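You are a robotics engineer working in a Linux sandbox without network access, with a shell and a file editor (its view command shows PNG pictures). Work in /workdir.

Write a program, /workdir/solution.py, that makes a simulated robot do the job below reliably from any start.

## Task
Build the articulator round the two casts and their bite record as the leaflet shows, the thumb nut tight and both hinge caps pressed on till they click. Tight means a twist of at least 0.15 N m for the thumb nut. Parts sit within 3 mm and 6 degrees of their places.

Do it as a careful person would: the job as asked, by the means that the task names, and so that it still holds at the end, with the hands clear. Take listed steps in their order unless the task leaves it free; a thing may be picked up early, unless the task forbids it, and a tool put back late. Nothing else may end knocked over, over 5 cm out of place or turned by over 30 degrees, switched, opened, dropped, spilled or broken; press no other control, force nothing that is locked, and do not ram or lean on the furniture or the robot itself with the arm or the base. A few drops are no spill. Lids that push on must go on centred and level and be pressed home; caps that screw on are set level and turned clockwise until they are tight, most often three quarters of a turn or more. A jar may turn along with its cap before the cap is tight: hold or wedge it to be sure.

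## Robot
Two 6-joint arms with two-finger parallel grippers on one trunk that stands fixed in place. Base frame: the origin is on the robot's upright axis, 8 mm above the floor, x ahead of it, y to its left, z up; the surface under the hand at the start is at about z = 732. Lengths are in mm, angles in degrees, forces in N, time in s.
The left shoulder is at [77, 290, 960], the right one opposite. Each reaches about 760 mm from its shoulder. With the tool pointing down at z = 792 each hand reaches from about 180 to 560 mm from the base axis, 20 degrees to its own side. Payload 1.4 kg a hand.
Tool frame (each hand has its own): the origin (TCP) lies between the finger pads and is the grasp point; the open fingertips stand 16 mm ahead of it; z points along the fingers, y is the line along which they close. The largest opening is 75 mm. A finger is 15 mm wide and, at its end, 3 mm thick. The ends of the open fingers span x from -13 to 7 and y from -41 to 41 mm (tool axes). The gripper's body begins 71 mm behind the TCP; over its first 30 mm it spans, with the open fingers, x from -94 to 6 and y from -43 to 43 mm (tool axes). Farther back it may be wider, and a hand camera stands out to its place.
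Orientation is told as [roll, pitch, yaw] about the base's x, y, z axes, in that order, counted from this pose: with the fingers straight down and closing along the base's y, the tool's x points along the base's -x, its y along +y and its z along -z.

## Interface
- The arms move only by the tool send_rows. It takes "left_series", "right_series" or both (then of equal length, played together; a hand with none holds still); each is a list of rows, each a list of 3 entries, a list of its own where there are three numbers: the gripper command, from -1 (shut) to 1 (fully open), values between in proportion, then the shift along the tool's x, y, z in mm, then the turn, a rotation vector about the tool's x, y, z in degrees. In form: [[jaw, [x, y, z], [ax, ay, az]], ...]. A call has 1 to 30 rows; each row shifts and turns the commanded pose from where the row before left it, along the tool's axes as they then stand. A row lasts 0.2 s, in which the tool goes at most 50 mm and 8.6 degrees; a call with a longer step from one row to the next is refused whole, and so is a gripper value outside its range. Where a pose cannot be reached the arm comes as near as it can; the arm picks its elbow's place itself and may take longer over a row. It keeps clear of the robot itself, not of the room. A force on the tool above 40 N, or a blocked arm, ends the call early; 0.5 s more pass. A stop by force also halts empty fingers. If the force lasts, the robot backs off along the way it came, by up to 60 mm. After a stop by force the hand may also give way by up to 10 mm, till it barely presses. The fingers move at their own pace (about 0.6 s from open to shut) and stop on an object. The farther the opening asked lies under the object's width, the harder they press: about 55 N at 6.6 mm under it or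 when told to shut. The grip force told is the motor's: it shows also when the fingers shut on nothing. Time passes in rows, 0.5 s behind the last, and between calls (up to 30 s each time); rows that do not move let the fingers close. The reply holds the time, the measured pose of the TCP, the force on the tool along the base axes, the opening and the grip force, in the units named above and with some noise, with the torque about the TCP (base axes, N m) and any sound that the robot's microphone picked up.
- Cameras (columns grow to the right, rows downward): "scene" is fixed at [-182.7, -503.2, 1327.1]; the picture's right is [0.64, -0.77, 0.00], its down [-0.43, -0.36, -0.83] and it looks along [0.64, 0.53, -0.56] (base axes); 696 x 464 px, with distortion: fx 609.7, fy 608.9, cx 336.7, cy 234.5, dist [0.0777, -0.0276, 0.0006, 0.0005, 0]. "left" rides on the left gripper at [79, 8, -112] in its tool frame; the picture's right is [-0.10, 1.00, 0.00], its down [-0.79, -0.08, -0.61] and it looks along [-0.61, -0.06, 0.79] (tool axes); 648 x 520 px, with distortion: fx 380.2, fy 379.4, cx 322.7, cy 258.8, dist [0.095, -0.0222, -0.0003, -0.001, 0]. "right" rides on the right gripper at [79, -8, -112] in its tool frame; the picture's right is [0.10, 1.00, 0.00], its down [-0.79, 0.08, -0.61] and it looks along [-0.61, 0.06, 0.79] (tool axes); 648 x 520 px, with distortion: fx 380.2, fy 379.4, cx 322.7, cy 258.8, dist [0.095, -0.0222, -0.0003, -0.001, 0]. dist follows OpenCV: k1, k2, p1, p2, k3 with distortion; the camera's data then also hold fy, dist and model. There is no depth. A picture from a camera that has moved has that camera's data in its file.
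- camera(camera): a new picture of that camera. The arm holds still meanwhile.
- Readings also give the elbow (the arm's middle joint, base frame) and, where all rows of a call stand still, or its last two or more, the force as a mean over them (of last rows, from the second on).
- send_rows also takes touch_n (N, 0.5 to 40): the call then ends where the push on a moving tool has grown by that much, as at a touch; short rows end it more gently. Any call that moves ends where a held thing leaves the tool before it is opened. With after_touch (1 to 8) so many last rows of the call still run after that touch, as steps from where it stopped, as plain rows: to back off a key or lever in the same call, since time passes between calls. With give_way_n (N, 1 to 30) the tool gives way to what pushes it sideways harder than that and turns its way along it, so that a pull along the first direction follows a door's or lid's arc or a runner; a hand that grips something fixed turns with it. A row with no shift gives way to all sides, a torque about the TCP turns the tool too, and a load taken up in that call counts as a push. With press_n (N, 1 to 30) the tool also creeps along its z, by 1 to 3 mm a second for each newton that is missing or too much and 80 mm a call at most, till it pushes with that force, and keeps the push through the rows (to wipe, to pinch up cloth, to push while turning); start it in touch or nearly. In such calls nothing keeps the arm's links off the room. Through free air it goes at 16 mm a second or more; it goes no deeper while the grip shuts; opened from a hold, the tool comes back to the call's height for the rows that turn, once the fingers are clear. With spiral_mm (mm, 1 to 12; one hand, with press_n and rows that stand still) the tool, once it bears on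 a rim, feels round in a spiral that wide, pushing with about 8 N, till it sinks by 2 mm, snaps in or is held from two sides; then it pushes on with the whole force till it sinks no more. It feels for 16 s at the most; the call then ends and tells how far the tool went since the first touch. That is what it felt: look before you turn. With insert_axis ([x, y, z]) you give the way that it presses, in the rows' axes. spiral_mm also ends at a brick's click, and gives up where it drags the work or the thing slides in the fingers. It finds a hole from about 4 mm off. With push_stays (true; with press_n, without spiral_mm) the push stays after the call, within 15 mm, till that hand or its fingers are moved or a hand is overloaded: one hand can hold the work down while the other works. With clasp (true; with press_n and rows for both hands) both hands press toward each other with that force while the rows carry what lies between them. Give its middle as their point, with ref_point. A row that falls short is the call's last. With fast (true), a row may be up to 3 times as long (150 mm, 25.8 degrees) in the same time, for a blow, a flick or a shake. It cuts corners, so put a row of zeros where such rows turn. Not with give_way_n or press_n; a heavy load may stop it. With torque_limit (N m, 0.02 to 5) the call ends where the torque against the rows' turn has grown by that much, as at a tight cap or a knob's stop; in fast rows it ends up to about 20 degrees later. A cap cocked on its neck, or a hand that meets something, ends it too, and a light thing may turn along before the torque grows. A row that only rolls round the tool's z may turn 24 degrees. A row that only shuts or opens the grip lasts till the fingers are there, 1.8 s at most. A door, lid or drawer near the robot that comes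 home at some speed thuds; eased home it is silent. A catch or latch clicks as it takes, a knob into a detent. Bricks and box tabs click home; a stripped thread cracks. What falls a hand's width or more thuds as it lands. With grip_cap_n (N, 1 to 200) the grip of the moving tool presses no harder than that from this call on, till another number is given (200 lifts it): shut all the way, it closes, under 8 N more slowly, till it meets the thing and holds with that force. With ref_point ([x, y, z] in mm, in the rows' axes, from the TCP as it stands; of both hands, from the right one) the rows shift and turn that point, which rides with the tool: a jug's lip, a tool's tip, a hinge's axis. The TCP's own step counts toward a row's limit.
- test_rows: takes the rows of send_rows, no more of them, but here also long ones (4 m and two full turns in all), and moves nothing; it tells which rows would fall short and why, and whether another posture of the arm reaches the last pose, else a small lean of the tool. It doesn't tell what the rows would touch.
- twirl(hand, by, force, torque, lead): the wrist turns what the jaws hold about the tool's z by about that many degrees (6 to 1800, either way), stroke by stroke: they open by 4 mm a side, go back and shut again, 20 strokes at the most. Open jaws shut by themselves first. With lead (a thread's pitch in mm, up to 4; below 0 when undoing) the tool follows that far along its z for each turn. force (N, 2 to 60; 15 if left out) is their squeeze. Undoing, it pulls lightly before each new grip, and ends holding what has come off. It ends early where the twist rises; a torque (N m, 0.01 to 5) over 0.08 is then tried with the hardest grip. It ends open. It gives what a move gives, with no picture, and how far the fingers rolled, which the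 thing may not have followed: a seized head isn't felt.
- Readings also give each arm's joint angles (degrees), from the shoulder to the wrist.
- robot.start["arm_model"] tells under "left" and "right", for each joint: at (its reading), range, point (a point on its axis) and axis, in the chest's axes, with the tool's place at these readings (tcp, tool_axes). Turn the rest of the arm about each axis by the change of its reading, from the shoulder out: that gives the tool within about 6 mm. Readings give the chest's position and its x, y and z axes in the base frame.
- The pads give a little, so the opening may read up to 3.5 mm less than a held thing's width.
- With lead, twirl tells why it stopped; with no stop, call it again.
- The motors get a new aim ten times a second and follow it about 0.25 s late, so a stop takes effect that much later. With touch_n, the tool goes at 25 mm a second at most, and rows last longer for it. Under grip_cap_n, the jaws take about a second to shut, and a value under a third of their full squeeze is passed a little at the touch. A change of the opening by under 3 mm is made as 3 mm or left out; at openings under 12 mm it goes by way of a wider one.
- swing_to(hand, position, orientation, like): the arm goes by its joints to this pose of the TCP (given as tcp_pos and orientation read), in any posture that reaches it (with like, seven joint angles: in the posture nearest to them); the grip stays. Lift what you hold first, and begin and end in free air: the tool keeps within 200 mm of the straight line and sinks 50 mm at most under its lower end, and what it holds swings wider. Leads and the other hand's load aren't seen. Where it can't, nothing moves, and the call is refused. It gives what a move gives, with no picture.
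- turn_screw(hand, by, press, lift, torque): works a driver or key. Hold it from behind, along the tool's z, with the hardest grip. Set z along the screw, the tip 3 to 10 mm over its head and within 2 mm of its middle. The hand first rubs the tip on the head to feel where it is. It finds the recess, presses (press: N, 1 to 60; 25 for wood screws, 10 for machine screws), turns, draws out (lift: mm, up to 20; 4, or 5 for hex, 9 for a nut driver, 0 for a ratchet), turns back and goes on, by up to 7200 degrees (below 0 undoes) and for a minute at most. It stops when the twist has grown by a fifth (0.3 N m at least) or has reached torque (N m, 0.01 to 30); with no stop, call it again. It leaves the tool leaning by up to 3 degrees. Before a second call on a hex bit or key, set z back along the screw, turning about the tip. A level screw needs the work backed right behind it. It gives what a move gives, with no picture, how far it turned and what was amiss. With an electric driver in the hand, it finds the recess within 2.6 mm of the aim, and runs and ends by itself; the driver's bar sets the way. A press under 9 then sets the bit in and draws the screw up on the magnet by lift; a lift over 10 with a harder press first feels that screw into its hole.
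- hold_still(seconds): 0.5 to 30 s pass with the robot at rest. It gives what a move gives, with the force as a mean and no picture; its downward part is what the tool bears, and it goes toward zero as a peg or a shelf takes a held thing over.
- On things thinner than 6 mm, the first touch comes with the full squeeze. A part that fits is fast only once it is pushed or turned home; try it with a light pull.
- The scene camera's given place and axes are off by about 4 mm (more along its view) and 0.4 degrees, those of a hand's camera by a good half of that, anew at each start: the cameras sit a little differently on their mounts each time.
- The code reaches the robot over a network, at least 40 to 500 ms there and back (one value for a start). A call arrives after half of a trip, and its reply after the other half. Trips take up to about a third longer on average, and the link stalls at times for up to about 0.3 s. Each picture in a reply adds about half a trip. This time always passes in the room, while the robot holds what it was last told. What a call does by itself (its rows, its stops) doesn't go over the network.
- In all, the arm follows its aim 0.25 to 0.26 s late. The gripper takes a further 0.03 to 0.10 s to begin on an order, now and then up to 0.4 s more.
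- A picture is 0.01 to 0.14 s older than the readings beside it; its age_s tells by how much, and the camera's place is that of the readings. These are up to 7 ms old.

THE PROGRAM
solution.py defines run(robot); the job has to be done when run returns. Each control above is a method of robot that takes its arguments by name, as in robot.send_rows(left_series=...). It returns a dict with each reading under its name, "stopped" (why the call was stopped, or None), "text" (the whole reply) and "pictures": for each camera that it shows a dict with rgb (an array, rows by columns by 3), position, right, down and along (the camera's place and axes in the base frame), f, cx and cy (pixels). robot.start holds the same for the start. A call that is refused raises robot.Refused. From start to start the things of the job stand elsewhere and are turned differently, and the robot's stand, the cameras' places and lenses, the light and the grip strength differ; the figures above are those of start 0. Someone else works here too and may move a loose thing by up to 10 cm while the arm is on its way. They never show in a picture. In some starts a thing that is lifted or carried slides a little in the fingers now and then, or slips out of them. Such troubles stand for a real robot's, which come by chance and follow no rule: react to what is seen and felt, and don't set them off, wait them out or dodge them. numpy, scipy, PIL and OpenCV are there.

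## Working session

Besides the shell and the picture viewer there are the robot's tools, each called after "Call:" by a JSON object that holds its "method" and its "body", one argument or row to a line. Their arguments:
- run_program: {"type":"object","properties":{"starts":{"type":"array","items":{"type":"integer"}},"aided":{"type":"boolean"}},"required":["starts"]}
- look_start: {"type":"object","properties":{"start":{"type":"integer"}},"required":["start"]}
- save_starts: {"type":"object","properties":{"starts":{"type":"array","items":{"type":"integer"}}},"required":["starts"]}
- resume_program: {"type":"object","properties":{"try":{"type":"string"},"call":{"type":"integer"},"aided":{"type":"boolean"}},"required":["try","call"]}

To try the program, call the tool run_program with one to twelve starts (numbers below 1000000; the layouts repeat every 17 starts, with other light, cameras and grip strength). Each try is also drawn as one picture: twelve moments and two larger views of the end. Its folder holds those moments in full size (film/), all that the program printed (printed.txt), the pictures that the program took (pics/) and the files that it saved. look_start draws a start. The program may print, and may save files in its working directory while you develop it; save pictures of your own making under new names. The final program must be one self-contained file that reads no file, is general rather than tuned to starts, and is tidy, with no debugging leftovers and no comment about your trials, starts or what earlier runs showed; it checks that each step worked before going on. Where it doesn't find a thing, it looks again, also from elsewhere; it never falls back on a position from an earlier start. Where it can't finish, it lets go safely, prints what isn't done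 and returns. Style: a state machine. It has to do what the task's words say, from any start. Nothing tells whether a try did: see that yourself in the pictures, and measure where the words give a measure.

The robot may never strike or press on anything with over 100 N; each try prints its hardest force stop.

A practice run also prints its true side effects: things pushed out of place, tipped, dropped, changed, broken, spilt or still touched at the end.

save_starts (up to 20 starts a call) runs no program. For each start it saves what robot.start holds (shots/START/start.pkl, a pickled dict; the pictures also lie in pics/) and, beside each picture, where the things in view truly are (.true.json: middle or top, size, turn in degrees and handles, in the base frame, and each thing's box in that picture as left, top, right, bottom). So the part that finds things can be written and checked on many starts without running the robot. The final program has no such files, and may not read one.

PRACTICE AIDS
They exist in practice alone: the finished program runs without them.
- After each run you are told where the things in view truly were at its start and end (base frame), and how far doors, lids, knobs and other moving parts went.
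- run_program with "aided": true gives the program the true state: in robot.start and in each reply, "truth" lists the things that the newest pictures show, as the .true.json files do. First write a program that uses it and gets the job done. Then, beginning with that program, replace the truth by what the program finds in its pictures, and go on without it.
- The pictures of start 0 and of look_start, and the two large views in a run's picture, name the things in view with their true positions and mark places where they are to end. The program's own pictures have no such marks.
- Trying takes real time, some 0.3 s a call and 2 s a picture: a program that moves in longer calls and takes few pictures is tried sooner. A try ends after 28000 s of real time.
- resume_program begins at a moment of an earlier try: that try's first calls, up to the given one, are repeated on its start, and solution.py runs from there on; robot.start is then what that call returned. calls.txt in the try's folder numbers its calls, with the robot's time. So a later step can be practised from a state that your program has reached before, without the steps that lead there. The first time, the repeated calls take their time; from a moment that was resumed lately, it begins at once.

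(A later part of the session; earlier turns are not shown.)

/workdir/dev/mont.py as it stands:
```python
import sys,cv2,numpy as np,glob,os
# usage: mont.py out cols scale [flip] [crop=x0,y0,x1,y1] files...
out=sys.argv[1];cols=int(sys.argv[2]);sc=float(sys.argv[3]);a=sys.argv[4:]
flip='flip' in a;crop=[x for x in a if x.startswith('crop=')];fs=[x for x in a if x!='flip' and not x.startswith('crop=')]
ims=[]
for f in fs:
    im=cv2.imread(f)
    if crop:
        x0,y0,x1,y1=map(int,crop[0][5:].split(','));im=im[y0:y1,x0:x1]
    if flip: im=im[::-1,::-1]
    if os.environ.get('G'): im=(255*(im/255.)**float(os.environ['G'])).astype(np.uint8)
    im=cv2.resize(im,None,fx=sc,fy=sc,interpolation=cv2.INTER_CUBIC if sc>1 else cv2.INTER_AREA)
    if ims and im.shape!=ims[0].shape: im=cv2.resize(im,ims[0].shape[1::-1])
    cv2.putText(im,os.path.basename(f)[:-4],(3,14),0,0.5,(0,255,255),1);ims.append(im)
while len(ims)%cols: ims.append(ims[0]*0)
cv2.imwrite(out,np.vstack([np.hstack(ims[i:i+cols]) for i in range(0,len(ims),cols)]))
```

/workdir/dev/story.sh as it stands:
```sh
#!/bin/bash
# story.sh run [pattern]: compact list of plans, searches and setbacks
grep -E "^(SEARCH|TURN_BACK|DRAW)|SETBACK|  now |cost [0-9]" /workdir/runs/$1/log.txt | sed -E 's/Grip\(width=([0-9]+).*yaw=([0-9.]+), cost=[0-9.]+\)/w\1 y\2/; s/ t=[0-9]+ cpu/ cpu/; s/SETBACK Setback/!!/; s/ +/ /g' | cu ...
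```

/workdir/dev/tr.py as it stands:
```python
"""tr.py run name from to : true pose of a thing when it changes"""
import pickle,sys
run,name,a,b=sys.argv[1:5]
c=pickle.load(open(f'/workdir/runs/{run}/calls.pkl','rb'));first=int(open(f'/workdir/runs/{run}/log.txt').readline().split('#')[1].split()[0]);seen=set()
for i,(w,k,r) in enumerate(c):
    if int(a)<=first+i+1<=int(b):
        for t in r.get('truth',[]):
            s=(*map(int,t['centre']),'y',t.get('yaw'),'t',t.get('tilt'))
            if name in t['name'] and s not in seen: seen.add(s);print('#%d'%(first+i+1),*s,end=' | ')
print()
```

Call:
{"method": "run_program", "body": {
  "starts": [54,56,59,61,62,64],
  "aided": true
}}

```text
start 54: the program ran to its end; ended at 4929 s after 1831 calls; force stops 0; side effects: ar cap on the floor; picture: runs/046_start54/film.png
truly, at the start (base frame, mm): incisal table middle [423.0, 180.0, 749.0], turned -90.0 degrees; mounting plate middle [619.0, 318.0, 748.0], turned 123.0 degrees; yellow lower cast middle [513.0, 386.0, 758.0], turned -58.0 degrees; bite record middle [477.0, 270.0, 744.0], turned 47.0 degrees; green upper cast middle [566.0, 172.0, 769.0], turned -118.0 degrees; fork post middle [554.0, -94.0, 805.0], turned -97.0 degrees; fork post middle [541.0, -193.0, 805.0], turned -97.0 degrees; articulator arm middle [450.0, -306.0, 744.0], turned 92.0 degrees; incisal pin middle [548.0, -146.0, 801.0], turned -97.0 degrees; hinge cap middle [436.0, -87.0, 746.0], turned -163.0 degrees; hinge cap middle [383.0, -184.0, 746.0], turned 162.0 degrees; thumb nut middle [370.0, -73.0, 745.0], turned 155.0 degrees; disinfectant spray bottle middle [575.0, -615.0, 1021.0], turned -97.0 degrees; model molar middle [512.0, 637.0, 768.0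], turned -97.0 degrees; model tongue middle [579.0, 537.0, 760.0], turned -97.0 degrees; model incisor middle [564.0, 631.0, 770.0], turned -97.0 degrees
truly, at the end (base frame, mm): incisal table middle [468.0, 51.0, 759.0], turned -140.0 degrees; mounting plate middle [538.0, 43.0, 758.0], turned 83.0 degrees; yellow lower cast middle [537.0, 43.0, 781.0], turned -99.0 degrees; bite record middle [534.0, 45.0, 802.0], turned -98.0 degrees; green upper cast middle [538.0, 45.0, 834.0], turned -97.0 degrees; fork post middle [601.0, 91.0, 803.0], turned -96.0 degrees; fork post middle [589.0, -18.0, 803.0], turned -97.0 degrees; articulator arm middle [529.0, 45.0, 846.0], turned -97.0 degrees; incisal pin middle [547.0, -145.0, 801.0], turned -97.0 degrees; hinge cap middle [601.0, 91.0, 861.0], turned -144.0 degrees; thumb nut middle [538.0, 45.0, 859.0], turned 169.0 degrees; disinfectant spray bottle middle [575.0, -615.0, 1021.0], turned -97.0 degrees; model tongue middle [579.0, 537.0, 760.0], turned -97.0 degrees; model molar middle [512.0, 637.0, 768.0], turned -97.0 degrees; model incisor middle [564.0, 631.0, 770.0], turned -97.0 degrees; post stand middle [546.0, -143.0, 753.0], turned -97.0 degrees
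truly, parts that move: disinfectant spray bottle trigger turns from 0 (shut) to 20 (open) degrees: -0 at the start, -0 to -0 on the way, -0 at the end
DROP incisal table [-58.   6.  39.]
bring, incisal table: slip
DROP mounting plate [-39.  54.  73.]
bring, mounting plate: slip
DROP lower cast [-38. 339.  39.]
bring, lower cast: slip
DROP bite record [-168.  235.   61.]
bring, bite record: slip
DROP right post [ -35. -208.  126.]
bring, right post: slip
bring, right post: stopped: stopped in row 5 (right hand): the held thing left the tool; the commanded pose is now the measured one
verify, right post: it is not where it was put
grip, right post: the hand has met something
lift, right post: stopped: stopped in row 9 (left hand): the held thing left the tool; the commanded pose is now the measured one
approach, right post: it is no longer there
grip, right post: the hand has met something
approach, right post: it is no longer there
grip, right post: the fingers do not get round it
DROP arm [ -93. -363.   67.]
bring, arm: slip
DROP right cap [-150. -225.   99.]
bring, right cap: slip
the right cap is nowhere to be seen
the right cap is nowhere to be seen
the right cap is nowhere to be seen
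not done: the right cap is not fitted
not done: the incisal pin is not fitted
calls 1831 pics 508 clock 4929 cpu 793

start 56: the program ran to its end; ended at 2682 s after 1085 calls; force stops 0; side effects: none; picture: runs/046_start56/film.png
truly, at the start (base frame, mm): incisal table middle [371.0, 287.0, 749.0], turned -155.0 degrees; mounting plate middle [323.0, 181.0, 748.0], turned 80.0 degrees; yellow lower cast middle [502.0, 357.0, 757.0], turned -138.0 degrees; bite record middle [498.0, 249.0, 743.0], turned 172.0 degrees; green upper cast middle [415.0, 199.0, 768.0], turned 171.0 degrees; fork post middle [563.0, -170.0, 805.0], turned -83.0 degrees; fork post middle [575.0, -269.0, 805.0], turned -83.0 degrees; articulator arm middle [419.0, -157.0, 744.0], turned 135.0 degrees; incisal pin middle [569.0, -221.0, 800.0], turned -83.0 degrees; hinge cap middle [375.0, -316.0, 745.0], turned 83.0 degrees; hinge cap middle [458.0, -339.0, 745.0], turned -165.0 degrees; thumb nut middle [519.0, 156.0, 745.0], turned -19.0 degrees; model molar middle [348.0, 627.0, 767.0], turned -88.0 degrees; model tongue middle [429.0, 539.0, 759.0], turned -88.0 degrees; model incisor middle [400.0, 629.0, 770.0], turned -88.0 degrees; articulator frame middle [457.0, 44.0, 752.0], turned -88.0 degrees
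truly, at the end (base frame, mm): incisal table middle [395.0, 41.0, 759.0], turned 162.0 degrees; mounting plate middle [466.0, 44.0, 758.0], turned 91.0 degrees; yellow lower cast middle [465.0, 44.0, 780.0], turned -90.0 degrees; bite record middle [463.0, 44.0, 802.0], turned -90.0 degrees; green upper cast middle [465.0, 44.0, 833.0], turned -89.0 degrees; fork post middle [521.0, 102.0, 803.0], turned -88.0 degrees; fork post middle [525.0, -8.0, 803.0], turned -88.0 degrees; articulator arm middle [456.0, 44.0, 846.0], turned -88.0 degrees; incisal pin middle [395.0, 40.0, 820.0], turned -9.0 degrees; hinge cap middle [525.0, -8.0, 860.0], turned 167.0 degrees; hinge cap middle [521.0, 102.0, 860.0], turned -96.0 degrees; thumb nut middle [466.0, 44.0, 859.0], turned 114.0 degrees; model tongue middle [429.0, 539.0, 759.0], turned -88.0 degrees; disinfectant spray bottle middle [605.0, -600.0, 1020.0], turned -88.0 degrees; tooth stand middle [424.0, 658.0, 753.0], turned -88.0 degrees; model premolar middle [504.0, 634.0, 768.0], turned -88.0 degrees
truly, parts that move: disinfectant spray bottle trigger turns from 0 (shut) to 20 (open) degrees: -0 at the start, -0 to -0 on the way, -0 at the end
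lift, mounting plate: stopped: stopped in row 9 (left hand): the held thing left the tool; the commanded pose is now the measured one
DROP mounting plate [-134.  135.   41.]
bring, mounting plate: slip
DROP lower cast [ 35. 312.  58.]
bring, lower cast: slip
lift, lower cast: stopped: stopped in row 8 (left hand): the held thing left the tool; the commanded pose is now the measured one
DROP bite record [ 32. 173. 100.]
bring, bite record: slip
DROP arm [ -44. -205.   39.]
bring, arm: slip
DROP left cap [ -35. -162.  143.]
bring, left cap: slip
calls 1085 pics 246 clock 2682 cpu 355

start 59: the program ran to its end; ended at 2489 s after 1164 calls; force stops 0; side effects: none; picture: runs/046_start59/film.png
truly, at the start (base frame, mm): incisal table middle [398.0, 266.0, 752.0], turned 53.0 degrees; mounting plate middle [397.0, 349.0, 751.0], turned 108.0 degrees; yellow lower cast middle [338.0, 187.0, 761.0], turned -36.0 degrees; bite record middle [525.0, 318.0, 746.0], turned 69.0 degrees; green upper cast middle [543.0, 157.0, 771.0], turned -101.0 degrees; fork post middle [591.0, -234.0, 808.0], turned -107.0 degrees; fork post middle [562.0, -329.0, 808.0], turned -107.0 degrees; articulator arm middle [375.0, -198.0, 747.0], turned -61.0 degrees; incisal pin middle [577.0, -283.0, 803.0], turned -107.0 degrees; hinge cap middle [517.0, -425.0, 748.0], turned -4.0 degrees; hinge cap middle [503.0, -286.0, 748.0], turned -94.0 degrees; thumb nut middle [525.0, -85.0, 748.0], turned 85.0 degrees; articulator frame middle [471.0, 34.0, 755.0], turned -94.0 degrees; disinfectant spray bottle middle [546.0, -623.0, 1023.0], turned -94.0 degrees; articulator leaflet middle [717.0, 64.0, 874.0], turned -95.0 degrees
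truly, at the end (base frame, mm): incisal table middle [409.0, 38.0, 762.0], turned 20.0 degrees; mounting plate middle [480.0, 33.0, 761.0], turned 86.0 degrees; yellow lower cast middle [479.0, 33.0, 784.0], turned -95.0 degrees; bite record middle [477.0, 33.0, 805.0], turned -95.0 degrees; green upper cast middle [479.0, 33.0, 837.0], turned -95.0 degrees; fork post middle [541.0, 85.0, 806.0], turned -94.0 degrees; fork post middle [534.0, -25.0, 806.0], turned -94.0 degrees; articulator arm middle [470.0, 34.0, 849.0], turned -94.0 degrees; incisal pin middle [409.0, 37.0, 823.0], turned -38.0 degrees; hinge cap middle [534.0, -25.0, 863.0], turned 83.0 degrees; hinge cap middle [541.0, 85.0, 863.0], turned 34.0 degrees; thumb nut middle [480.0, 33.0, 862.0], turned -80.0 degrees; disinfectant spray bottle middle [546.0, -623.0, 1023.0], turned -94.0 degrees; model tongue middle [499.0, 529.0, 762.0], turned -94.0 degrees; post stand middle [574.0, -281.0, 756.0], turned -107.0 degrees
truly, parts that move: disinfectant spray bottle trigger turns from 0 (shut) to 20 (open) degrees: -0 at the start, -0 to -0 on the way, -0 at the end
DROP mounting plate [-73. 293.  68.]
bring, mounting plate: slip
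DROP lower cast [-37.  58.  91.]
bring, lower cast: slip
DROP arm [-108. -237.   32.]
bring, arm: slip
DROP thumb nut [-34. -55. 112.]
bring, thumb nut: slip
DROP left cap [  4.  -4. 136.]
bring, left cap: slip
calls 1164 pics 261 clock 2489 cpu 375

start 61: the program ran to its end; ended at 3912 s after 1725 calls; force stops 0; side effects: none; picture: runs/046_start61/film.png
truly, at the start (base frame, mm): incisal table middle [409.0, 375.0, 745.0], turned 55.0 degrees; mounting plate middle [412.0, 283.0, 744.0], turned -72.0 degrees; yellow lower cast middle [335.0, 398.0, 754.0], turned 14.0 degrees; bite record middle [490.0, 406.0, 740.0], turned -119.0 degrees; green upper cast middle [511.0, 295.0, 765.0], turned -60.0 degrees; fork post middle [619.0, -122.0, 801.0], turned -79.0 degrees; fork post middle [639.0, -220.0, 801.0], turned -79.0 degrees; articulator arm middle [495.0, -87.0, 740.0], turned -85.0 degrees; incisal pin middle [630.0, -172.0, 797.0], turned -79.0 degrees; hinge cap middle [328.0, -54.0, 742.0], turned 97.0 degrees; hinge cap middle [356.0, -5.0, 742.0], turned 156.0 degrees; thumb nut middle [294.0, 259.0, 741.0], turned 48.0 degrees; articulator frame middle [453.0, 136.0, 748.0], turned -89.0 degrees; disinfectant spray bottle middle [581.0, -513.0, 1017.0], turned -89.0 degrees; disinfectant spray bottle trigger middle [581.0, -483.0, 1085.0], turned to -0.0 degrees (shut 0.0, open 20.0); articulator leaflet middle [704.0, 138.0, 867.0], turned -89.0 degrees
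truly, at the end (base frame, mm): incisal table middle [391.0, 136.0, 755.0], turned -44.0 degrees; mounting plate middle [462.0, 136.0, 754.0], turned -90.0 degrees; yellow lower cast middle [462.0, 136.0, 777.0], turned -91.0 degrees; bite record middle [459.0, 137.0, 798.0], turned -92.0 degrees; green upper cast middle [461.0, 137.0, 830.0], turned -91.0 degrees; fork post middle [519.0, 191.0, 799.0], turned -89.0 degrees; fork post middle [520.0, 81.0, 799.0], turned 90.0 degrees; articulator arm middle [452.0, 137.0, 842.0], turned -90.0 degrees; incisal pin middle [391.0, 137.0, 817.0], turned 132.0 degrees; hinge cap middle [519.0, 81.0, 857.0], turned 112.0 degrees; hinge cap middle [519.0, 191.0, 857.0], turned 179.0 degrees; thumb nut middle [462.0, 137.0, 855.0], turned 98.0 degrees; disinfectant spray bottle trigger middle [581.0, -483.0, 1085.0], turned to -0.0 degrees (shut 0.0, open 20.0); disinfectant spray bottle middle [581.0, -513.0, 1017.0], turned -89.0 degrees; articulator frame middle [453.0, 136.0, 748.0], turned -90.0 degrees
truly, parts that move: disinfectant spray bottle trigger turns from 0 (shut) to 20 (open) degrees: -0 at the start, -0 to -0 on the way, -0 at the end
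DROP incisal table [-60. 111.  66.]
bring, incisal table: slip
insert, incisal table: it does not go in
DROP upper cast [-89.  42. 103.]
bring, upper cast: slip
DROP right post [ 117. -365.  113.]
bring, right post: slip
grip, right post: the hand has met something
grip, right post: the hand has met something
grip, right post: the hand has met something
grip, right post: the hand has met something
verify, right post: it is not where it was put
bring, right post: stopped: stopped in row 6 (right hand): the held thing left the tool; the commanded pose is now the measured one
bring, right post: it is not seen in the fingers
DROP arm [  35. -215.  124.]
bring, arm: slip
DROP thumb nut [-114.   98.  148.]
bring, thumb nut: slip
DROP left cap [-118. -120.   25.]
bring, left cap: slip
DROP incisal pin [ 110. -322.  113.]
bring, incisal pin: slip
calls 1725 pics 394 clock 3912 cpu 618

start 62: the program ran to its end; ended at 3062 s after 1547 calls; force stops 0; side effects: none; picture: runs/046_start62/film.png
truly, at the start (base frame, mm): incisal table middle [305.0, 273.0, 755.0], turned -4.0 degrees; mounting plate middle [374.0, 326.0, 754.0], turned -68.0 degrees; yellow lower cast middle [396.0, 421.0, 764.0], turned -178.0 degrees; bite record middle [452.0, 331.0, 750.0], turned -90.0 degrees; green upper cast middle [479.0, 506.0, 775.0], turned 119.0 degrees; fork post middle [503.0, -68.0, 811.0], turned -91.0 degrees; fork post middle [502.0, -168.0, 811.0], turned -91.0 degrees; articulator arm middle [339.0, -226.0, 750.0], turned -95.0 degrees; incisal pin middle [503.0, -120.0, 807.0], turned -91.0 degrees; hinge cap middle [339.0, -41.0, 752.0], turned -51.0 degrees; hinge cap middle [712.0, -116.0, 752.0], turned 159.0 degrees; thumb nut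 middle [509.0, 43.0, 751.0], turned -118.0 degrees; disinfectant spray bottle middle [532.0, -478.0, 1027.0], turned -91.0 degrees; articulator frame middle [419.0, 173.0, 758.0], turned -91.0 degrees; articulator leaflet middle [662.0, 175.0, 877.0], turned -89.0 degrees; post stand middle [503.0, -118.0, 759.0], turned -91.0 degrees
truly, at the end (base frame, mm): incisal table middle [357.0, 175.0, 765.0], turned -21.0 degrees; mounting plate middle [428.0, 173.0, 764.0], turned -92.0 degrees; yellow lower cast middle [428.0, 174.0, 787.0], turned -93.0 degrees; bite record middle [425.0, 174.0, 808.0], turned -91.0 degrees; green upper cast middle [428.0, 175.0, 840.0], turned -92.0 degrees; fork post middle [486.0, 227.0, 809.0], turned 89.0 degrees; fork post middle [484.0, 117.0, 809.0], turned -91.0 degrees; articulator arm middle [418.0, 175.0, 852.0], turned -92.0 degrees; incisal pin middle [357.0, 176.0, 827.0], turned 70.0 degrees; hinge cap middle [484.0, 117.0, 867.0], turned 15.0 degrees; hinge cap middle [486.0, 227.0, 867.0], turned -88.0 degrees; thumb nut middle [428.0, 175.0, 865.0], turned -120.0 degrees; disinfectant spray bottle trigger middle [533.0, -447.0, 1095.0], turned to -0.0 degrees (shut 0.0, open 20.0); disinfectant spray bottle middle [532.0, -478.0, 1027.0], turned -91.0 degrees; articulator frame middle [419.0, 173.0, 758.0], turned -91.0 degrees; post stand middle [501.0, -118.0, 759.0], turned -91.0 degrees
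truly, parts that move: disinfectant spray bottle trigger turns from 0 (shut) to 20 (open) degrees: -0 at the start, -0 to -0 on the way, -0 at the end
DROP upper cast [-59. 270.  92.]
bring, upper cast: slip
DROP left post [ 74. -72. 140.]
bring, left post: slip
grip, left post: left hand out of reach, approached as far as the arm can: row 3 (row 3: joint 4 at its end (1 is at the shoulder); short by 6.0 mm and 1.0 degrees)
DROP arm [ -85. -403.   49.]
bring, arm: slip
DROP thumb nut [ 46. -99. 139.]
bring, thumb nut: slip
insert, thumb nut: it does not go in
DROP left cap [ 196. -288.  131.]
bring, left cap: slip
insert, left cap: the hand has met something
DROP right cap [ -85. -221.   34.]
bring, right cap: slip
DROP incisal pin [-69.  -8. 185.]
bring, incisal pin: slip
calls 1547 pics 314 clock 3062 cpu 418

start 64: the program ran to its end; ended at 2264 s after 1142 calls; force stops 0; side effects: none; picture: runs/046_start64/film.png
truly, at the start (base frame, mm): incisal table middle [339.0, 265.0, 750.0], turned -87.0 degrees; mounting plate middle [442.0, 340.0, 749.0], turned -111.0 degrees; yellow lower cast middle [337.0, 421.0, 759.0], turned -55.0 degrees; bite record middle [569.0, 382.0, 745.0], turned 108.0 degrees; green upper cast middle [561.0, 232.0, 770.0], turned -88.0 degrees; fork post middle [561.0, -168.0, 806.0], turned -81.0 degrees; fork post middle [576.0, -267.0, 806.0], turned -81.0 degrees; articulator arm middle [406.0, -96.0, 745.0], turned -75.0 degrees; incisal pin middle [570.0, -220.0, 802.0], turned -81.0 degrees; hinge cap middle [570.0, -93.0, 747.0], turned 155.0 degrees; hinge cap middle [570.0, 40.0, 747.0], turned 159.0 degrees; thumb nut middle [452.0, 213.0, 746.0], turned 98.0 degrees; articulator frame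 middle [455.0, 97.0, 753.0], turned -90.0 degrees; disinfectant spray bottle middle [578.0, -553.0, 1022.0], turned -90.0 degrees; post stand middle [569.0, -218.0, 754.0], turned -81.0 degrees; articulator leaflet middle [703.0, 87.0, 872.0], turned -90.0 degrees
truly, at the end (base frame, mm): incisal table middle [393.0, 96.0, 760.0], turned 73.0 degrees; mounting plate middle [464.0, 97.0, 759.0], turned -91.0 degrees; yellow lower cast middle [463.0, 97.0, 782.0], turned -92.0 degrees; bite record middle [460.0, 98.0, 803.0], turned -91.0 degrees; green upper cast middle [463.0, 97.0, 835.0], turned -88.0 degrees; fork post middle [521.0, 152.0, 804.0], turned -90.0 degrees; fork post middle [521.0, 42.0, 804.0], turned -90.0 degrees; articulator arm middle [454.0, 98.0, 847.0], turned -90.0 degrees; incisal pin middle [393.0, 98.0, 822.0], turned -45.0 degrees; hinge cap middle [521.0, 152.0, 862.0], turned -171.0 degrees; hinge cap middle [521.0, 42.0, 862.0], turned 146.0 degrees; thumb nut middle [463.0, 97.0, 860.0], turned -147.0 degrees; disinfectant spray bottle middle [578.0, -553.0, 1022.0], turned -90.0 degrees; model tongue middle [445.0, 592.0, 761.0], turned -90.0 degrees; post stand middle [567.0, -218.0, 754.0], turned -81.0 degrees; model canine middle [471.0, 684.0, 773.0], turned -90.0 degrees
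truly, parts that move: disinfectant spray bottle trigger turns from 0 (shut) to 20 (open) degrees: -0 at the start, -0 to -0 on the way, -0 at the end
DROP incisal table [-59.  -0.  70.]
bring, incisal table: slip
DROP bite record [-21. 255.  63.]
bring, bite record: slip
DROP upper cast [-36.  19. 105.]
bring, upper cast: slip
DROP thumb nut [-21. 119.  46.]
bring, thumb nut: slip
calls 1142 pics 262 clock 2264 cpu 296
```

```bash
cd /workdir; dev/story.sh 046_start61 | tr '|' '\n' | grep -n "" | sed -n 22,60p | cut -c1-110; python3 dev/tr.py 046_start61 "fork post" 450 1000 | cut -c1-1200
```

```text
22:SEARCH right post #545 cpu=135
23: now True [ 525.34 -249.04 742.15] tilt 90
24: right post right w18 y0.0 tilt -90 cost 15.2 stopover
25: right post right w18 y0.0 tilt 49 cost 10.0 
26: !!('the hand has met something')
27:SEARCH right post #627 cpu=176
28: now True [ 424.38 -249.93 741.94] tilt 90
29: right post right w18 y0.0 tilt 44 cost 11.2 
30: !!('the hand has met something')
31:SEARCH right post #670 cpu=209
32: now True [ 424.32 -249.94 741.8 ] tilt 90
33: right post right w18 y0.0 tilt 49 cost 13.4 
34: !!('the hand has met something')
35:SEARCH right post #721 cpu=242
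36: now True [ 424.29 -250.1 741.65] tilt 90
37: right post right w18 y0.0 tilt 44 cost 14.2 
38: !!('the hand has met something')
39:SEARCH right post #766 cpu=275
40: now True [ 424.37 -250.17 741.6 ] tilt 90
41: right post right w18 y0.0 tilt -54 cost 15.4 stopover
42: !!('it is not where it was put')
43:SEARCH right post #830 cpu=309
44: now True [ 350.49 -175.09 742.02] tilt 90
45: right post right w18 y0.0 tilt 54 cost 15.8 stopover
46: !!('stopped: stopped in row 6 (right hand): the held thing left the tool; the commanded p
47:SEARCH right post #866 cpu=345
48: now True [ 355.92 -176.06 742.32] tilt 90
49: right post right w18 y0.0 tilt -90 cost 18.0 stopover
50: !!('it is not seen in the fingers')
51:TURN_BACK right post #914 cpu=396
52: right post right w18 y0.0 tilt 54 cost 15.6 stopover
53: right post left w18 y0.0 tilt 24 cost 1.2 
54: arm left w26 y0.0 tilt 44 cost 2.9 
55: !!('slip')
56:SEARCH arm #1033 cpu=412
57: now True [489.11 -81.87 736.88] tilt 0
58: arm left w26 y0.0 tilt 36 cost 2.0 
59: thumb nut left w24 y0.0 tilt 0 cost 1.0 
60: !!('slip')
#450 619 -122 801 y -79.0 t 0 | #450 639 -220 801 y -79.0 t 0 | #462 619 -122 801 y -80.0 t 0 | #463 615 -123 844 y -80.0 t 1 | #463 638 -220 801 y -78.0 t 0 | #465 556 -142 867 y -80.0 t 2 | #466 469 46 864 y -88.0 t 0 | #467 518 81 834 y -89.0 t 1 | #469 520 82 819 y -90.0 t 1 | #471 521 83 822 y -90.0 t 1 | #472 521 82 822 y -90.0 t 2 | #473 521 82 822 y -90.0 t 1 | #474 521 81 818 y -90.0 t 1 | #475 520 82 817 y -90.0 t 1 | #477 519 81 808 y -90.0 t 1 | #478 519 81 804 y -90.0 t 1 | #479 519 81 802 y -90.0 t 1 | #480 519 81 799 y -90.0 t 1 | #489 520 81 799 y -90.0 t 0 | #502 516 84 832 y -90.0 t 2 | #503 515 84 832 y -90.0 t 2 | #504 514 84 920 y -90.0 t 1 | #505 518 190 915 y -89.0 t 1 | #506 517 190 833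 y -89.0 t 0 | #508 520 189 824 y -89.0 t 1 | #510 521 190 824 y -89.0 t 1 | #511 521 190 823 y -89.0 t 1 | #512 520 190 821 y -89.0 t 0 | #513 519 191 816 y -89.0 t 0 | #515 518 191 813 y -89.0 t 0 | #516 519 191 808 y -89.0 t 0 | #517 519 191 804 y -89.0 t 0 | #518 519 191 799 y -89.0 t 0 | #519 519 191 799 y -89.0 t 1 | #539 638 -220 801 y -79.0 t 0 | #540 630 -221 841 y -79.0 t 2 | #542 522 -239 745 y -79.0 t 90 | #576 522 -239 745 y -80.0 t 90 | #577 522 -239 766 y -80.0 
```

```bash
cd /workdir && awk '/^PLAN right post #5[6-9]/{p=1} p{print} /^SEARCH right post #627/{exit}' runs/046_start61/log.txt | cut -c1-185 | grep -v "surprise frame" | head -110; python3 dev/tr.py 046_start61 "fork post" 576 700 | tr '|' '\n' | grep -v " 519 191 799" | tr '\n' '|' | cut -c1-1500
```

```text
PLAN right post #567 t=1199 cpu=167
    right post right Grip(width=18, level=78, low=72, x=0.0, yaw=0.0, cost=0.0) tilt -90 cost 15.2 stopover
APPROACH right post #567 t=1199 cpu=169
    jaws #568 (34.0,) 35.10 0.0 F [-3.1 -1.2 -0.3]
    follow #569 r 4 [ 503. -255.  821.] q [ 7. 59. 51. 71. 89.  1.] err [-0.07  0.06  0.21 -0.33  0.18 -0.48] load [-0.    0.07 -0.72  0.4  -0.05  0.04] fr [0.24 1.42 0.95 0.67 0.6  0.8
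    follow #570 r 3 [ 502. -255.  782.] q [ 6. 62. 55. 65. 89.  1.] err [-0.13  0.39 -0.35  0.3   0.02 -0.21] load [-0.   -0.15 -0.53  0.23 -0.05  0.04] fr [0.24 1.36 0.98 0.71 0.6  0.8
  look #571 p130 r 0.6s ssta 95/20, rpos 69/100, aarm 69/67
      surprise right post [ 1.9  -0.62  2.27 -0.06 -0.51  0.04]
GRIP right post #571 t=1216 cpu=169
    creep #572 [ 0.1  2.2 -1.  -0.  -0.2 -0.2] -> [-2.  -0.1 -0.8 -0.7  0.3 -0.2] dq [ 0.05  0.03 -0.11 -0.47 -0.66  0.03] F [ 1.   1.4 -0.2]
    follow #573 r 5 [ 504. -253.  759.] q [ 7. 64. 56. 62. 89.  2.] err [-0.02  0.17 -0.66  0.59  0.01  0.25] load [ 0.   -0.24 -0.17  0.01 -0.04 -0.04] fr [0.25 1.34 1.04 0.76 0.6  0.7
  look #574 p131 r 0.5s rpos 76/100, aarm 66/47
      surprise right post [ 0.25 -0.45  1.21 -0.01 -0.17 -0.  ]
    creep #575 [-1.7  0.9 -6.7 -0.1 -0.   0.4] -> [-0.8 -0.5 -1.2 -0.6  0.1  0.3] dq [-0.11 -0.09  1.28 -1.58 -0.59  0.04] F [-0.9 -0.8  0.1]
    jaws #576 (0, 40) 17.40 35.0 F [ 0.3 -0.3  0.7]
LIFT right post #576 t=1227 cpu=170
    follow #577 r 5 [ 503. -252.  775.] q [ 7. 62. 56. 64. 89.  2.] err [-0.07  0.46 -0.09 -0.18 -0.   -0.03] load [ 0.   -0.49 -0.12  0.14 -0.01 -0.04] fr [0.25 1.41 1.04 0.77 0.59 0.7
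  look #578 p132 r 0.5s rpos 61/58, aarm 67/67
      surprise right post [ 1.44  0.31  0.29  0.16 -0.99 -0.02]
      to target [ -20.36 -141.63  -12.48  -69.89   -1.41    0.24]
CARRY right post #578 t=1229 cpu=170
BRING right post #578 t=1229 cpu=170
    follow #579 r 4 [ 504. -252.  831.] q [ 7. 60. 49. 74. 89.  2.] err [-0.01  0.57 -0.72  0.35  0.05  0.05] load [ 0.   -0.81  0.28 -0.05 -0.01 -0.04] fr [0.25 1.51 0.99 0.73 0.59 0.7
    follow #580 r 13 [ 408. -233.  828.] q [  5.  31. 100.  51.  90.  70.] err [-0.19 -0.03  0.74 -0.54  0.16 -0.54] load [ 0.   -0.79 -0.13  0.24 -0.1   0.26] fr [0.25 1.21 0.84 0.67 0
    follow #581 r 5 [ 410. -233.  769.] q [  5.  38. 104.  40.  90.  70.] err [-0.05 -0.21  0.08  0.16  0.08 -0.12] load [ 0.   -0.67 -0.18  0.16 -0.1   0.26] fr [0.25 1.26 0.76 0.69 0.
  look #582 p133 r 0.3s ssta 98/32, rpos 51/57
      surprise right post [ 0.06 -0.21  0.06 -0.12 -0.07  0.15]
      to target [-16.     1.85  -0.28  -0.13  -0.04   0.43]
INSERT right post #582 t=1239 cpu=171
  look #584 p134 r 0.3s ssta 98/29, rpos 71/57
      surprise right post [ 0.02 -0.11  0.07 -0.07 -0.06  0.01]
      to target [-2.78  0.29 -0.38  0.66 -0.01 -0.26]
    creep #585 [ 1.7  0.6  0.2 -0.1 -0.2  0.7] -> [-1.   0.1  0.2 -0.2  0.3 -0.4] dq [-0.21  0.    0.04 -0.6  -0.05 -1.04] F [-0.8 -1.5 -1.3]
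    creep #586 [-1.   0.1  0.2 -0.2  0.3 -0.4] -> [ 2.7  1.   0.4 -0.1 -0.6 -0.3] dq [-0.08 -0.01 -0.03  0.92 -0.    0.01] F [ 1.2 -0.5 -2.1]
    creep #587 [ 2.7  1.   0.4 -0.1 -0.6 -0.3] -> [ 0.2  0.5  0.3 -0.2  0.  -0.3] dq [ 0.04  0.01  0.   -0.65 -0.08  0.02] F [-1.1 -0.4 -1.2]
    creep #588 [ 0.2  0.5  0.3 -0.2  0.  -0.3] -> [ 0.2  0.1  0.4 -0.4  0.  -0.3] dq [-0.06 -0.01  0.03 -0.03 -0.18 -0.03] F [ 1.   0.1 -0.8]
    creep #589 [-1.5 -0.1 -3.5 -0.4  0.4 -0.3] -> [-3.5 -0.3 -2.7 -0.5  0.9 -0.3] dq [ 0.01  0.18 -0.04 -0.61  0.06  0.06] F [-0.6  0.9 -0.4] push 0.0 h 1.73
    creep #590 [-3.5 -0.3 -2.5 -0.5  0.9 -0.3] -> [-1.8 -0.2 -1.9 -0.5  0.5 -0.3] dq [ 0.01  0.07 -0.01  0.4  -0.07 -0.05] F [-0.5  0.6  0.7] push 2.5 h 1.17
    creep #591 [-1.8 -0.2 -2.5 -0.5  0.5 -0.3] -> [-1.  -0.6 -1.1 -1.1  0.3 -0.1] dq [-0.26  0.16  0.02  0.02 -0.69  0.02] F [-0.8 -0.6  3.6] push 5.0 h -0.27
    creep #592 [-1.  -0.6 -2.5 -1.1  0.3 -0.1] -> [-1.   0.  -2.7 -0.8  0.3  0.2] dq [ 0.32 -0.07 -0.04  0.01  0.51  0.41] F [-0.6 -1.9  2.8] push 0.0 h -0.04
    creep #593 [-1.   0.  -2.5 -0.8  0.3  0.2] -> [-1.1 -0.  -2.7 -0.8  0.2  0.2] dq [ 0.    0.14 -0.2   0.25 -0.11 -0.05] F [-0.9 -1.3  3.5] push 2.5 h 0.13
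    creep #594 [-1.1 -0.  -2.5 -0.8  0.2  0.2] -> [-0.7 -0.3 -2.3 -0.8  0.   0.1] dq [ 0.04  0.07 -0.07  0.14 -0.05  0.02] F [-0.3 -1.2  4.4] push 5.0 h -0.11
  look #596 p135 r 0.3s ssta 98/29, rpos 70/57
      surprise right post [ 0.03 -0.05  0.04 -0.03 -0.05 -0.01]
      to target [-0.41 -1.41 -0.23  0.17 -0.73 -0.53]
RELEASE right post #596 t=1262 cpu=171
    jaws #597 (34.0,) 34.50 0.0 F [-0.6 -0.4 -1.5]
    follow #598 r 5 [ 416. -231.  787.] q [  5.  36. 103.  42.  89.  71.] err [-0.03 -0.27 -0.35  0.19  0.02  0.05] load [-0.   -0.51 -0.11 -0.08 -0.11  0.14] fr [0.24 1.23 0.75 0.59 0.
VERIFY right post #598 t=1266 cpu=171
  look #599 p136 r 0.1s ssta 98/41, rpos 84/100
      surprise right post [ 0.13 -0.34 -0.13  0.06  0.   -0.12]
    seat error [ -72.86 -369.74    2.74  -90.32   52.56   90.04]
CHOOSE right post #599 t=1266 cpu=172
LOOK_AHEAD right post #599 t=1266 cpu=172
PLAN right post #599 t=1266 cpu=172
    right post right Grip(width=18, level=78, low=72, x=0.0, yaw=0.0, cost=0.0) tilt 49 cost 10.0 
APPROACH right post #599 t=1266 cpu=174
    follow #600 r 3 [ 417. -232.  826.] q [  5.  31. 100.  49.  89.  70.] err [-0.07 -0.34 -0.21  0.02 -0.06  0.03] load [-0.   -0.32  0.   -0.09 -0.11  0.14] fr [0.24 1.16 0.76 0.59 0.
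    follow #602 r 27 [ 408. -225.  820.] q [ 35.  37. 112.  38. 130. -77.] err [-0.21  0.36  0.08 -0.18 -0.44  0.31] load [ 0.12 -0.52 -0.04  0.    0.13 -0.02] fr [0.28 1.17 0.62 0.6  0
    follow #603 r 3 [ 412. -223.  780.] q [ 35.  44. 112.  31. 130. -77.] err [-0.17  0.23 -0.43 -0.4  -0.33 -0.05] load [ 0.12 -0.64 -0.04  0.22  0.13 -0.02] fr [0.28 1.16 0.57 0.54 0.
  look #604 p137 r 0.1s rpos 85/100
      surprise right post [ 1.83  0.66  1.54 -0.02 -0.29  0.37]
GRIP right post #604 t=1280 cpu=174
    creep #605 [-3.   0.6 -2.3 -0.4  0.4  0.2] -> [-0.2  0.2 -1.9  0.1 -0.4 -0.2] dq [ 0.34  0.11  0.06  0.81  0.02 -0.09] F [ 0.1 -0.7  0.6]
    follow #606 r 5 [ 410. -221.  757.] q [ 36.  48. 111.  27. 130. -77.] err [ 0.04 -0.51 -0.03 -0.13 -0.07  0.23] load [ 0.14 -0.24 -0.03  0.17  0.13 -0.1 ] fr [0.29 1.28 0.54 0.48 0.
  look #607 p138 r 0.1s rpos 84/100
      surprise right post [ 0.68  0.4   0.61 -0.02 -0.09  0.15]
    creep #608 [-1.7 -1.1 -8.  -0.4  0.5  0.1] -> [-1.5 -1.  -6.1 -0.4  0.5  0.1] dq [-0.1   0.33 -0.   -0.39  0.06 -0.07] F [-0.5 -1.2  4.4]
    creep #609 [-1.5 -1.  -6.1 -0.4  0.5  0.1] -> [-2.1 -1.4 -5.5 -0.4  0.5 -0.2] dq [-0.1   0.08 -0.01 -0.24  0.01 -0.37] F [-2.   0.2  4.7]
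    creep #610 [-2.1 -1.4 -5.5 -0.4  0.5 -0.2] -> [-2.5 -1.5 -5.4 -0.1  0.2 -0.2] dq [ 0.06  0.24 -0.39  0.52  0.11 -0.02] F [-1.4  1.   7.6]
    creep #611 [-2.5 -1.5 -5.4 -0.1  0.2 -0.2] -> [-2.9 -1.6 -5.4  0.2 -0.1 -0.4] dq [-0.04  0.18 -0.33  0.43  0.08 -0.21] F [-2.6  0.1 10.8]
    creep #612 [-2.9 -1.6 -5.4  0.2 -0.1 -0.4] -> [-2.8 -1.1 -5.6  0.4  0.  -0.2] dq [ 0.13  0.11 -0.1   0.18  0.2   0.29] F [-2.8 -0.7 10.1]
    creep #613 [-2.8 -1.1 -5.6  0.4  0.  -0.2] -> [-2.7 -1.1 -5.6  0.4 -0.  -0.2] dq [ 0.03 -0.02  0.04 -0.02 -0.01 -0.08] F [-1.2  0.8 13.2]
  SETBACK Setback('the hand has met something')
RECOVER right post #614 t=1298 cpu=174
    follow #615 r 5 [ 409. -223.  778.] q [ 36.  45. 111.  32. 130. -77.] err [ 0.1   1.13  0.33 -0.76 -0.01 -0.1 ] load [ 0.14  0.59 -0.14 -0.44 -0.05  0.06] fr [0.29 1.71 0.54 0.85 0.
LOOK_AGAIN right post #615 t=1300 cpu=174
    jaws #616 (75.0,) 74.40 0.0 F [ 0.6  0.4 -0.7]
    follow #617 r 4 [ 408. -223.  822.] q [ 36.  37. 111.  40. 130. -77.] err [-0.07 -0.01  0.19 -0.07  0.   -0.12] load [ 0.14  0.59 -0.2  -0.4  -0.05  0.06] fr [0.29 1.69 0.61 0.86 0.
    follow #618 r 23 [ 286. -206.  901.] q [ 31. -16. 138.  37. 112.  48.] err [-0.07 -0.11 -0.09  0.07 -0.41 -0.2 ] load [ 0.18  0.65 -0.15 -0.4   0.18  0.17] fr [0.28 1.1  0.84 0.95 0
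  look #619 p139 r 0.6s llea 78/23, ssta 98/77, rpos 50/100, aarm 72/100, ipin 98/85
      surprise right post [-0.19 -0.06 -1.3   0.04  0.02 -0.08]
    follow #620 r 13 [ 398. -265.  882.] q [  8.  25.  96.  58.  87. -19.] err [ 0.06  1.22  0.25 -0.34  0.13  0.19] load [ 0.14  0.1  -0.29 -0.21  0.11  0.07] fr [0.29 1.59 0.82 0.85 0
  look #621 p140 r 0.7s ffra 68/25, ssta 98/62, itab 86/39, mpla 97/28, lcas 95/31, brec 85/23, ucas 69/60, rpos 64/100, aarm 64/80, lcap 99/100, rcap 99/100, ipin 70/37
      surprise right post [ 0.67  1.07  0.57 -0.04  0.03  0.13]
    follow #622 r 3 [ 399. -265.  924.] q [  8.  23.  89.  66.  87. -19.] err [ 0.18 -0.11 -0.18  0.06  0.07  0.07] load [ 0.14  0.17 -0.19 -0.25  0.11  0.07] fr [0.29 1.57 0.82 0.84 0.
    follow #623 r 9 [ 315. -407. 1025.] q [-20. -13. 108.  60.  90.   0.] err [-0.1  -0.36 -0.38 -0.26  0.48  0.14] load [ 0.2   0.36  0.02 -0.11 -0.16 -0.01] fr [0.28 1.06 0.94 1.   0.
    follow #624 l 26 [ 413. -155.  865.] q [ 50.  55.  52.  44.  75. -29.] err [-0.02 -0.2  -0.4   0.32  0.22  0.33] load [ 0.17 -0.02 -0.35  0.19  0.16  0.22] fr [0.24 1.5  1.04 0.89 0
  look #625 p141 l 0.2s ssta 98/36, rpos 66/100
      surprise right post [-0.74  2.02 -0.5   0.14  0.1   0.22]
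    follow #626 l 10 [ 344. -200.  859.] q [ 63.  55.  52.  44. 107.  26.] err [-0.1  -0.04  0.66 -0.39 -0.01 -0.04] load [ 0.23 -0.   -0.57  0.31  0.17  0.24] fr [0.26 1.49 0.99 0.86 0
  look #627 p142 l 0.3s ssta 96/63, rpos 54/100, aarm 90/82, ipin 92/34
      surprise right post [-0.48 -0.01 -0.56  0.1   0.05 -0.09]
CHOOSE right post #627 t=1332 cpu=176
SEARCH right post #627 t=1332 cpu=176
 #576 522 -239 745 y -80.0 t 90 | #577 522 -239 766 y -80.0 t 90 | #579 521 -239 823 y -80.0 t 90 | #580 417 -242 819 y -149.0 t 91 | #581 419 -242 760 y -150.0 t 91 | #583 421 -241 747 y -150.0 t 91 | #585 423 -241 747 y -149.0 t 91 | #586 419 -241 747 y -149.0 t 91 | #587 422 -241 747 y -149.0 t 91 | #588 422 -240 747 y -149.0 t 91 | #589 425 -240 746 y -149.0 t 91 | #590 423 -240 746 y -149.0 t 91 | #591 422 -240 745 y -150.0 t 90 | #592 422 -240 746 y -150.0 t 90 | |
```

```bash
cd /workdir && python3 dev/mont.py /tmp/m.png 3 0.55 runs/046_start61/v0574.jpg runs/046_start61/v0599.jpg runs/046_start61/v0604.jpg runs/046_start61/v0607.jpg runs/046_start61/v0619.jpg runs/046_start61/v0625.jpg; grep -n "^PAD\|^FINGER_SECTIONS" -A1 src/*.py | cut -c1-220; grep -n "def post_shape" -A12 src/c_parts.py
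```

```text
src/c_parts.py:6:PAD = np.array([0.0, 0.0, 10.0])
src/c_parts.py-7-FINGER_OUTER = np.array([(6.0, 2.8, 14.3), (6.16, 7.53, -12.72), (6.4, 23.14, -50.6)])
--
src/c_parts.py:9:FINGER_SECTIONS = ((15, -5.3, 0, 2.8), (-13, -30, 0.5, 7.5), (-55, -69, 2, 25), (-70, -84, 2, 25))
src/c_parts.py-10-
85:def post_shape():
86-    shape = Shape().prism(rectangle(-11, 11, 9), 20, 96, 1.3, crease=0.5, foot=0.5)
87-    shape.prism(rectangle(-8, 8, 6), 0, 20, 0.5, top=0, side=0.5, foot=0.3)
88-    angles = np.linspace(-1.05, 1.05, 8)
89-    for side in (1, -1):
90-        shape.prism(side * 9 * np.c_[np.cos(angles), np.sin(angles)], 96, 112, foot=0, top=0.3, side=0.6)
91-    return shape
92-
93-
94-def arm_shape():
95-    shape = Shape().prism(rectangle(-75, 60, 12.9), 0.4, 12, 1.25, foot=0.5, crease=0.25)
96-    shape.prism(rectangle(59.5, 74.8, 45), 0.2, 11.9, 0.8, foot=0.5, crease=0.25)
97-    for ends in ((45, 66.5), (-66.5, -45)):
```

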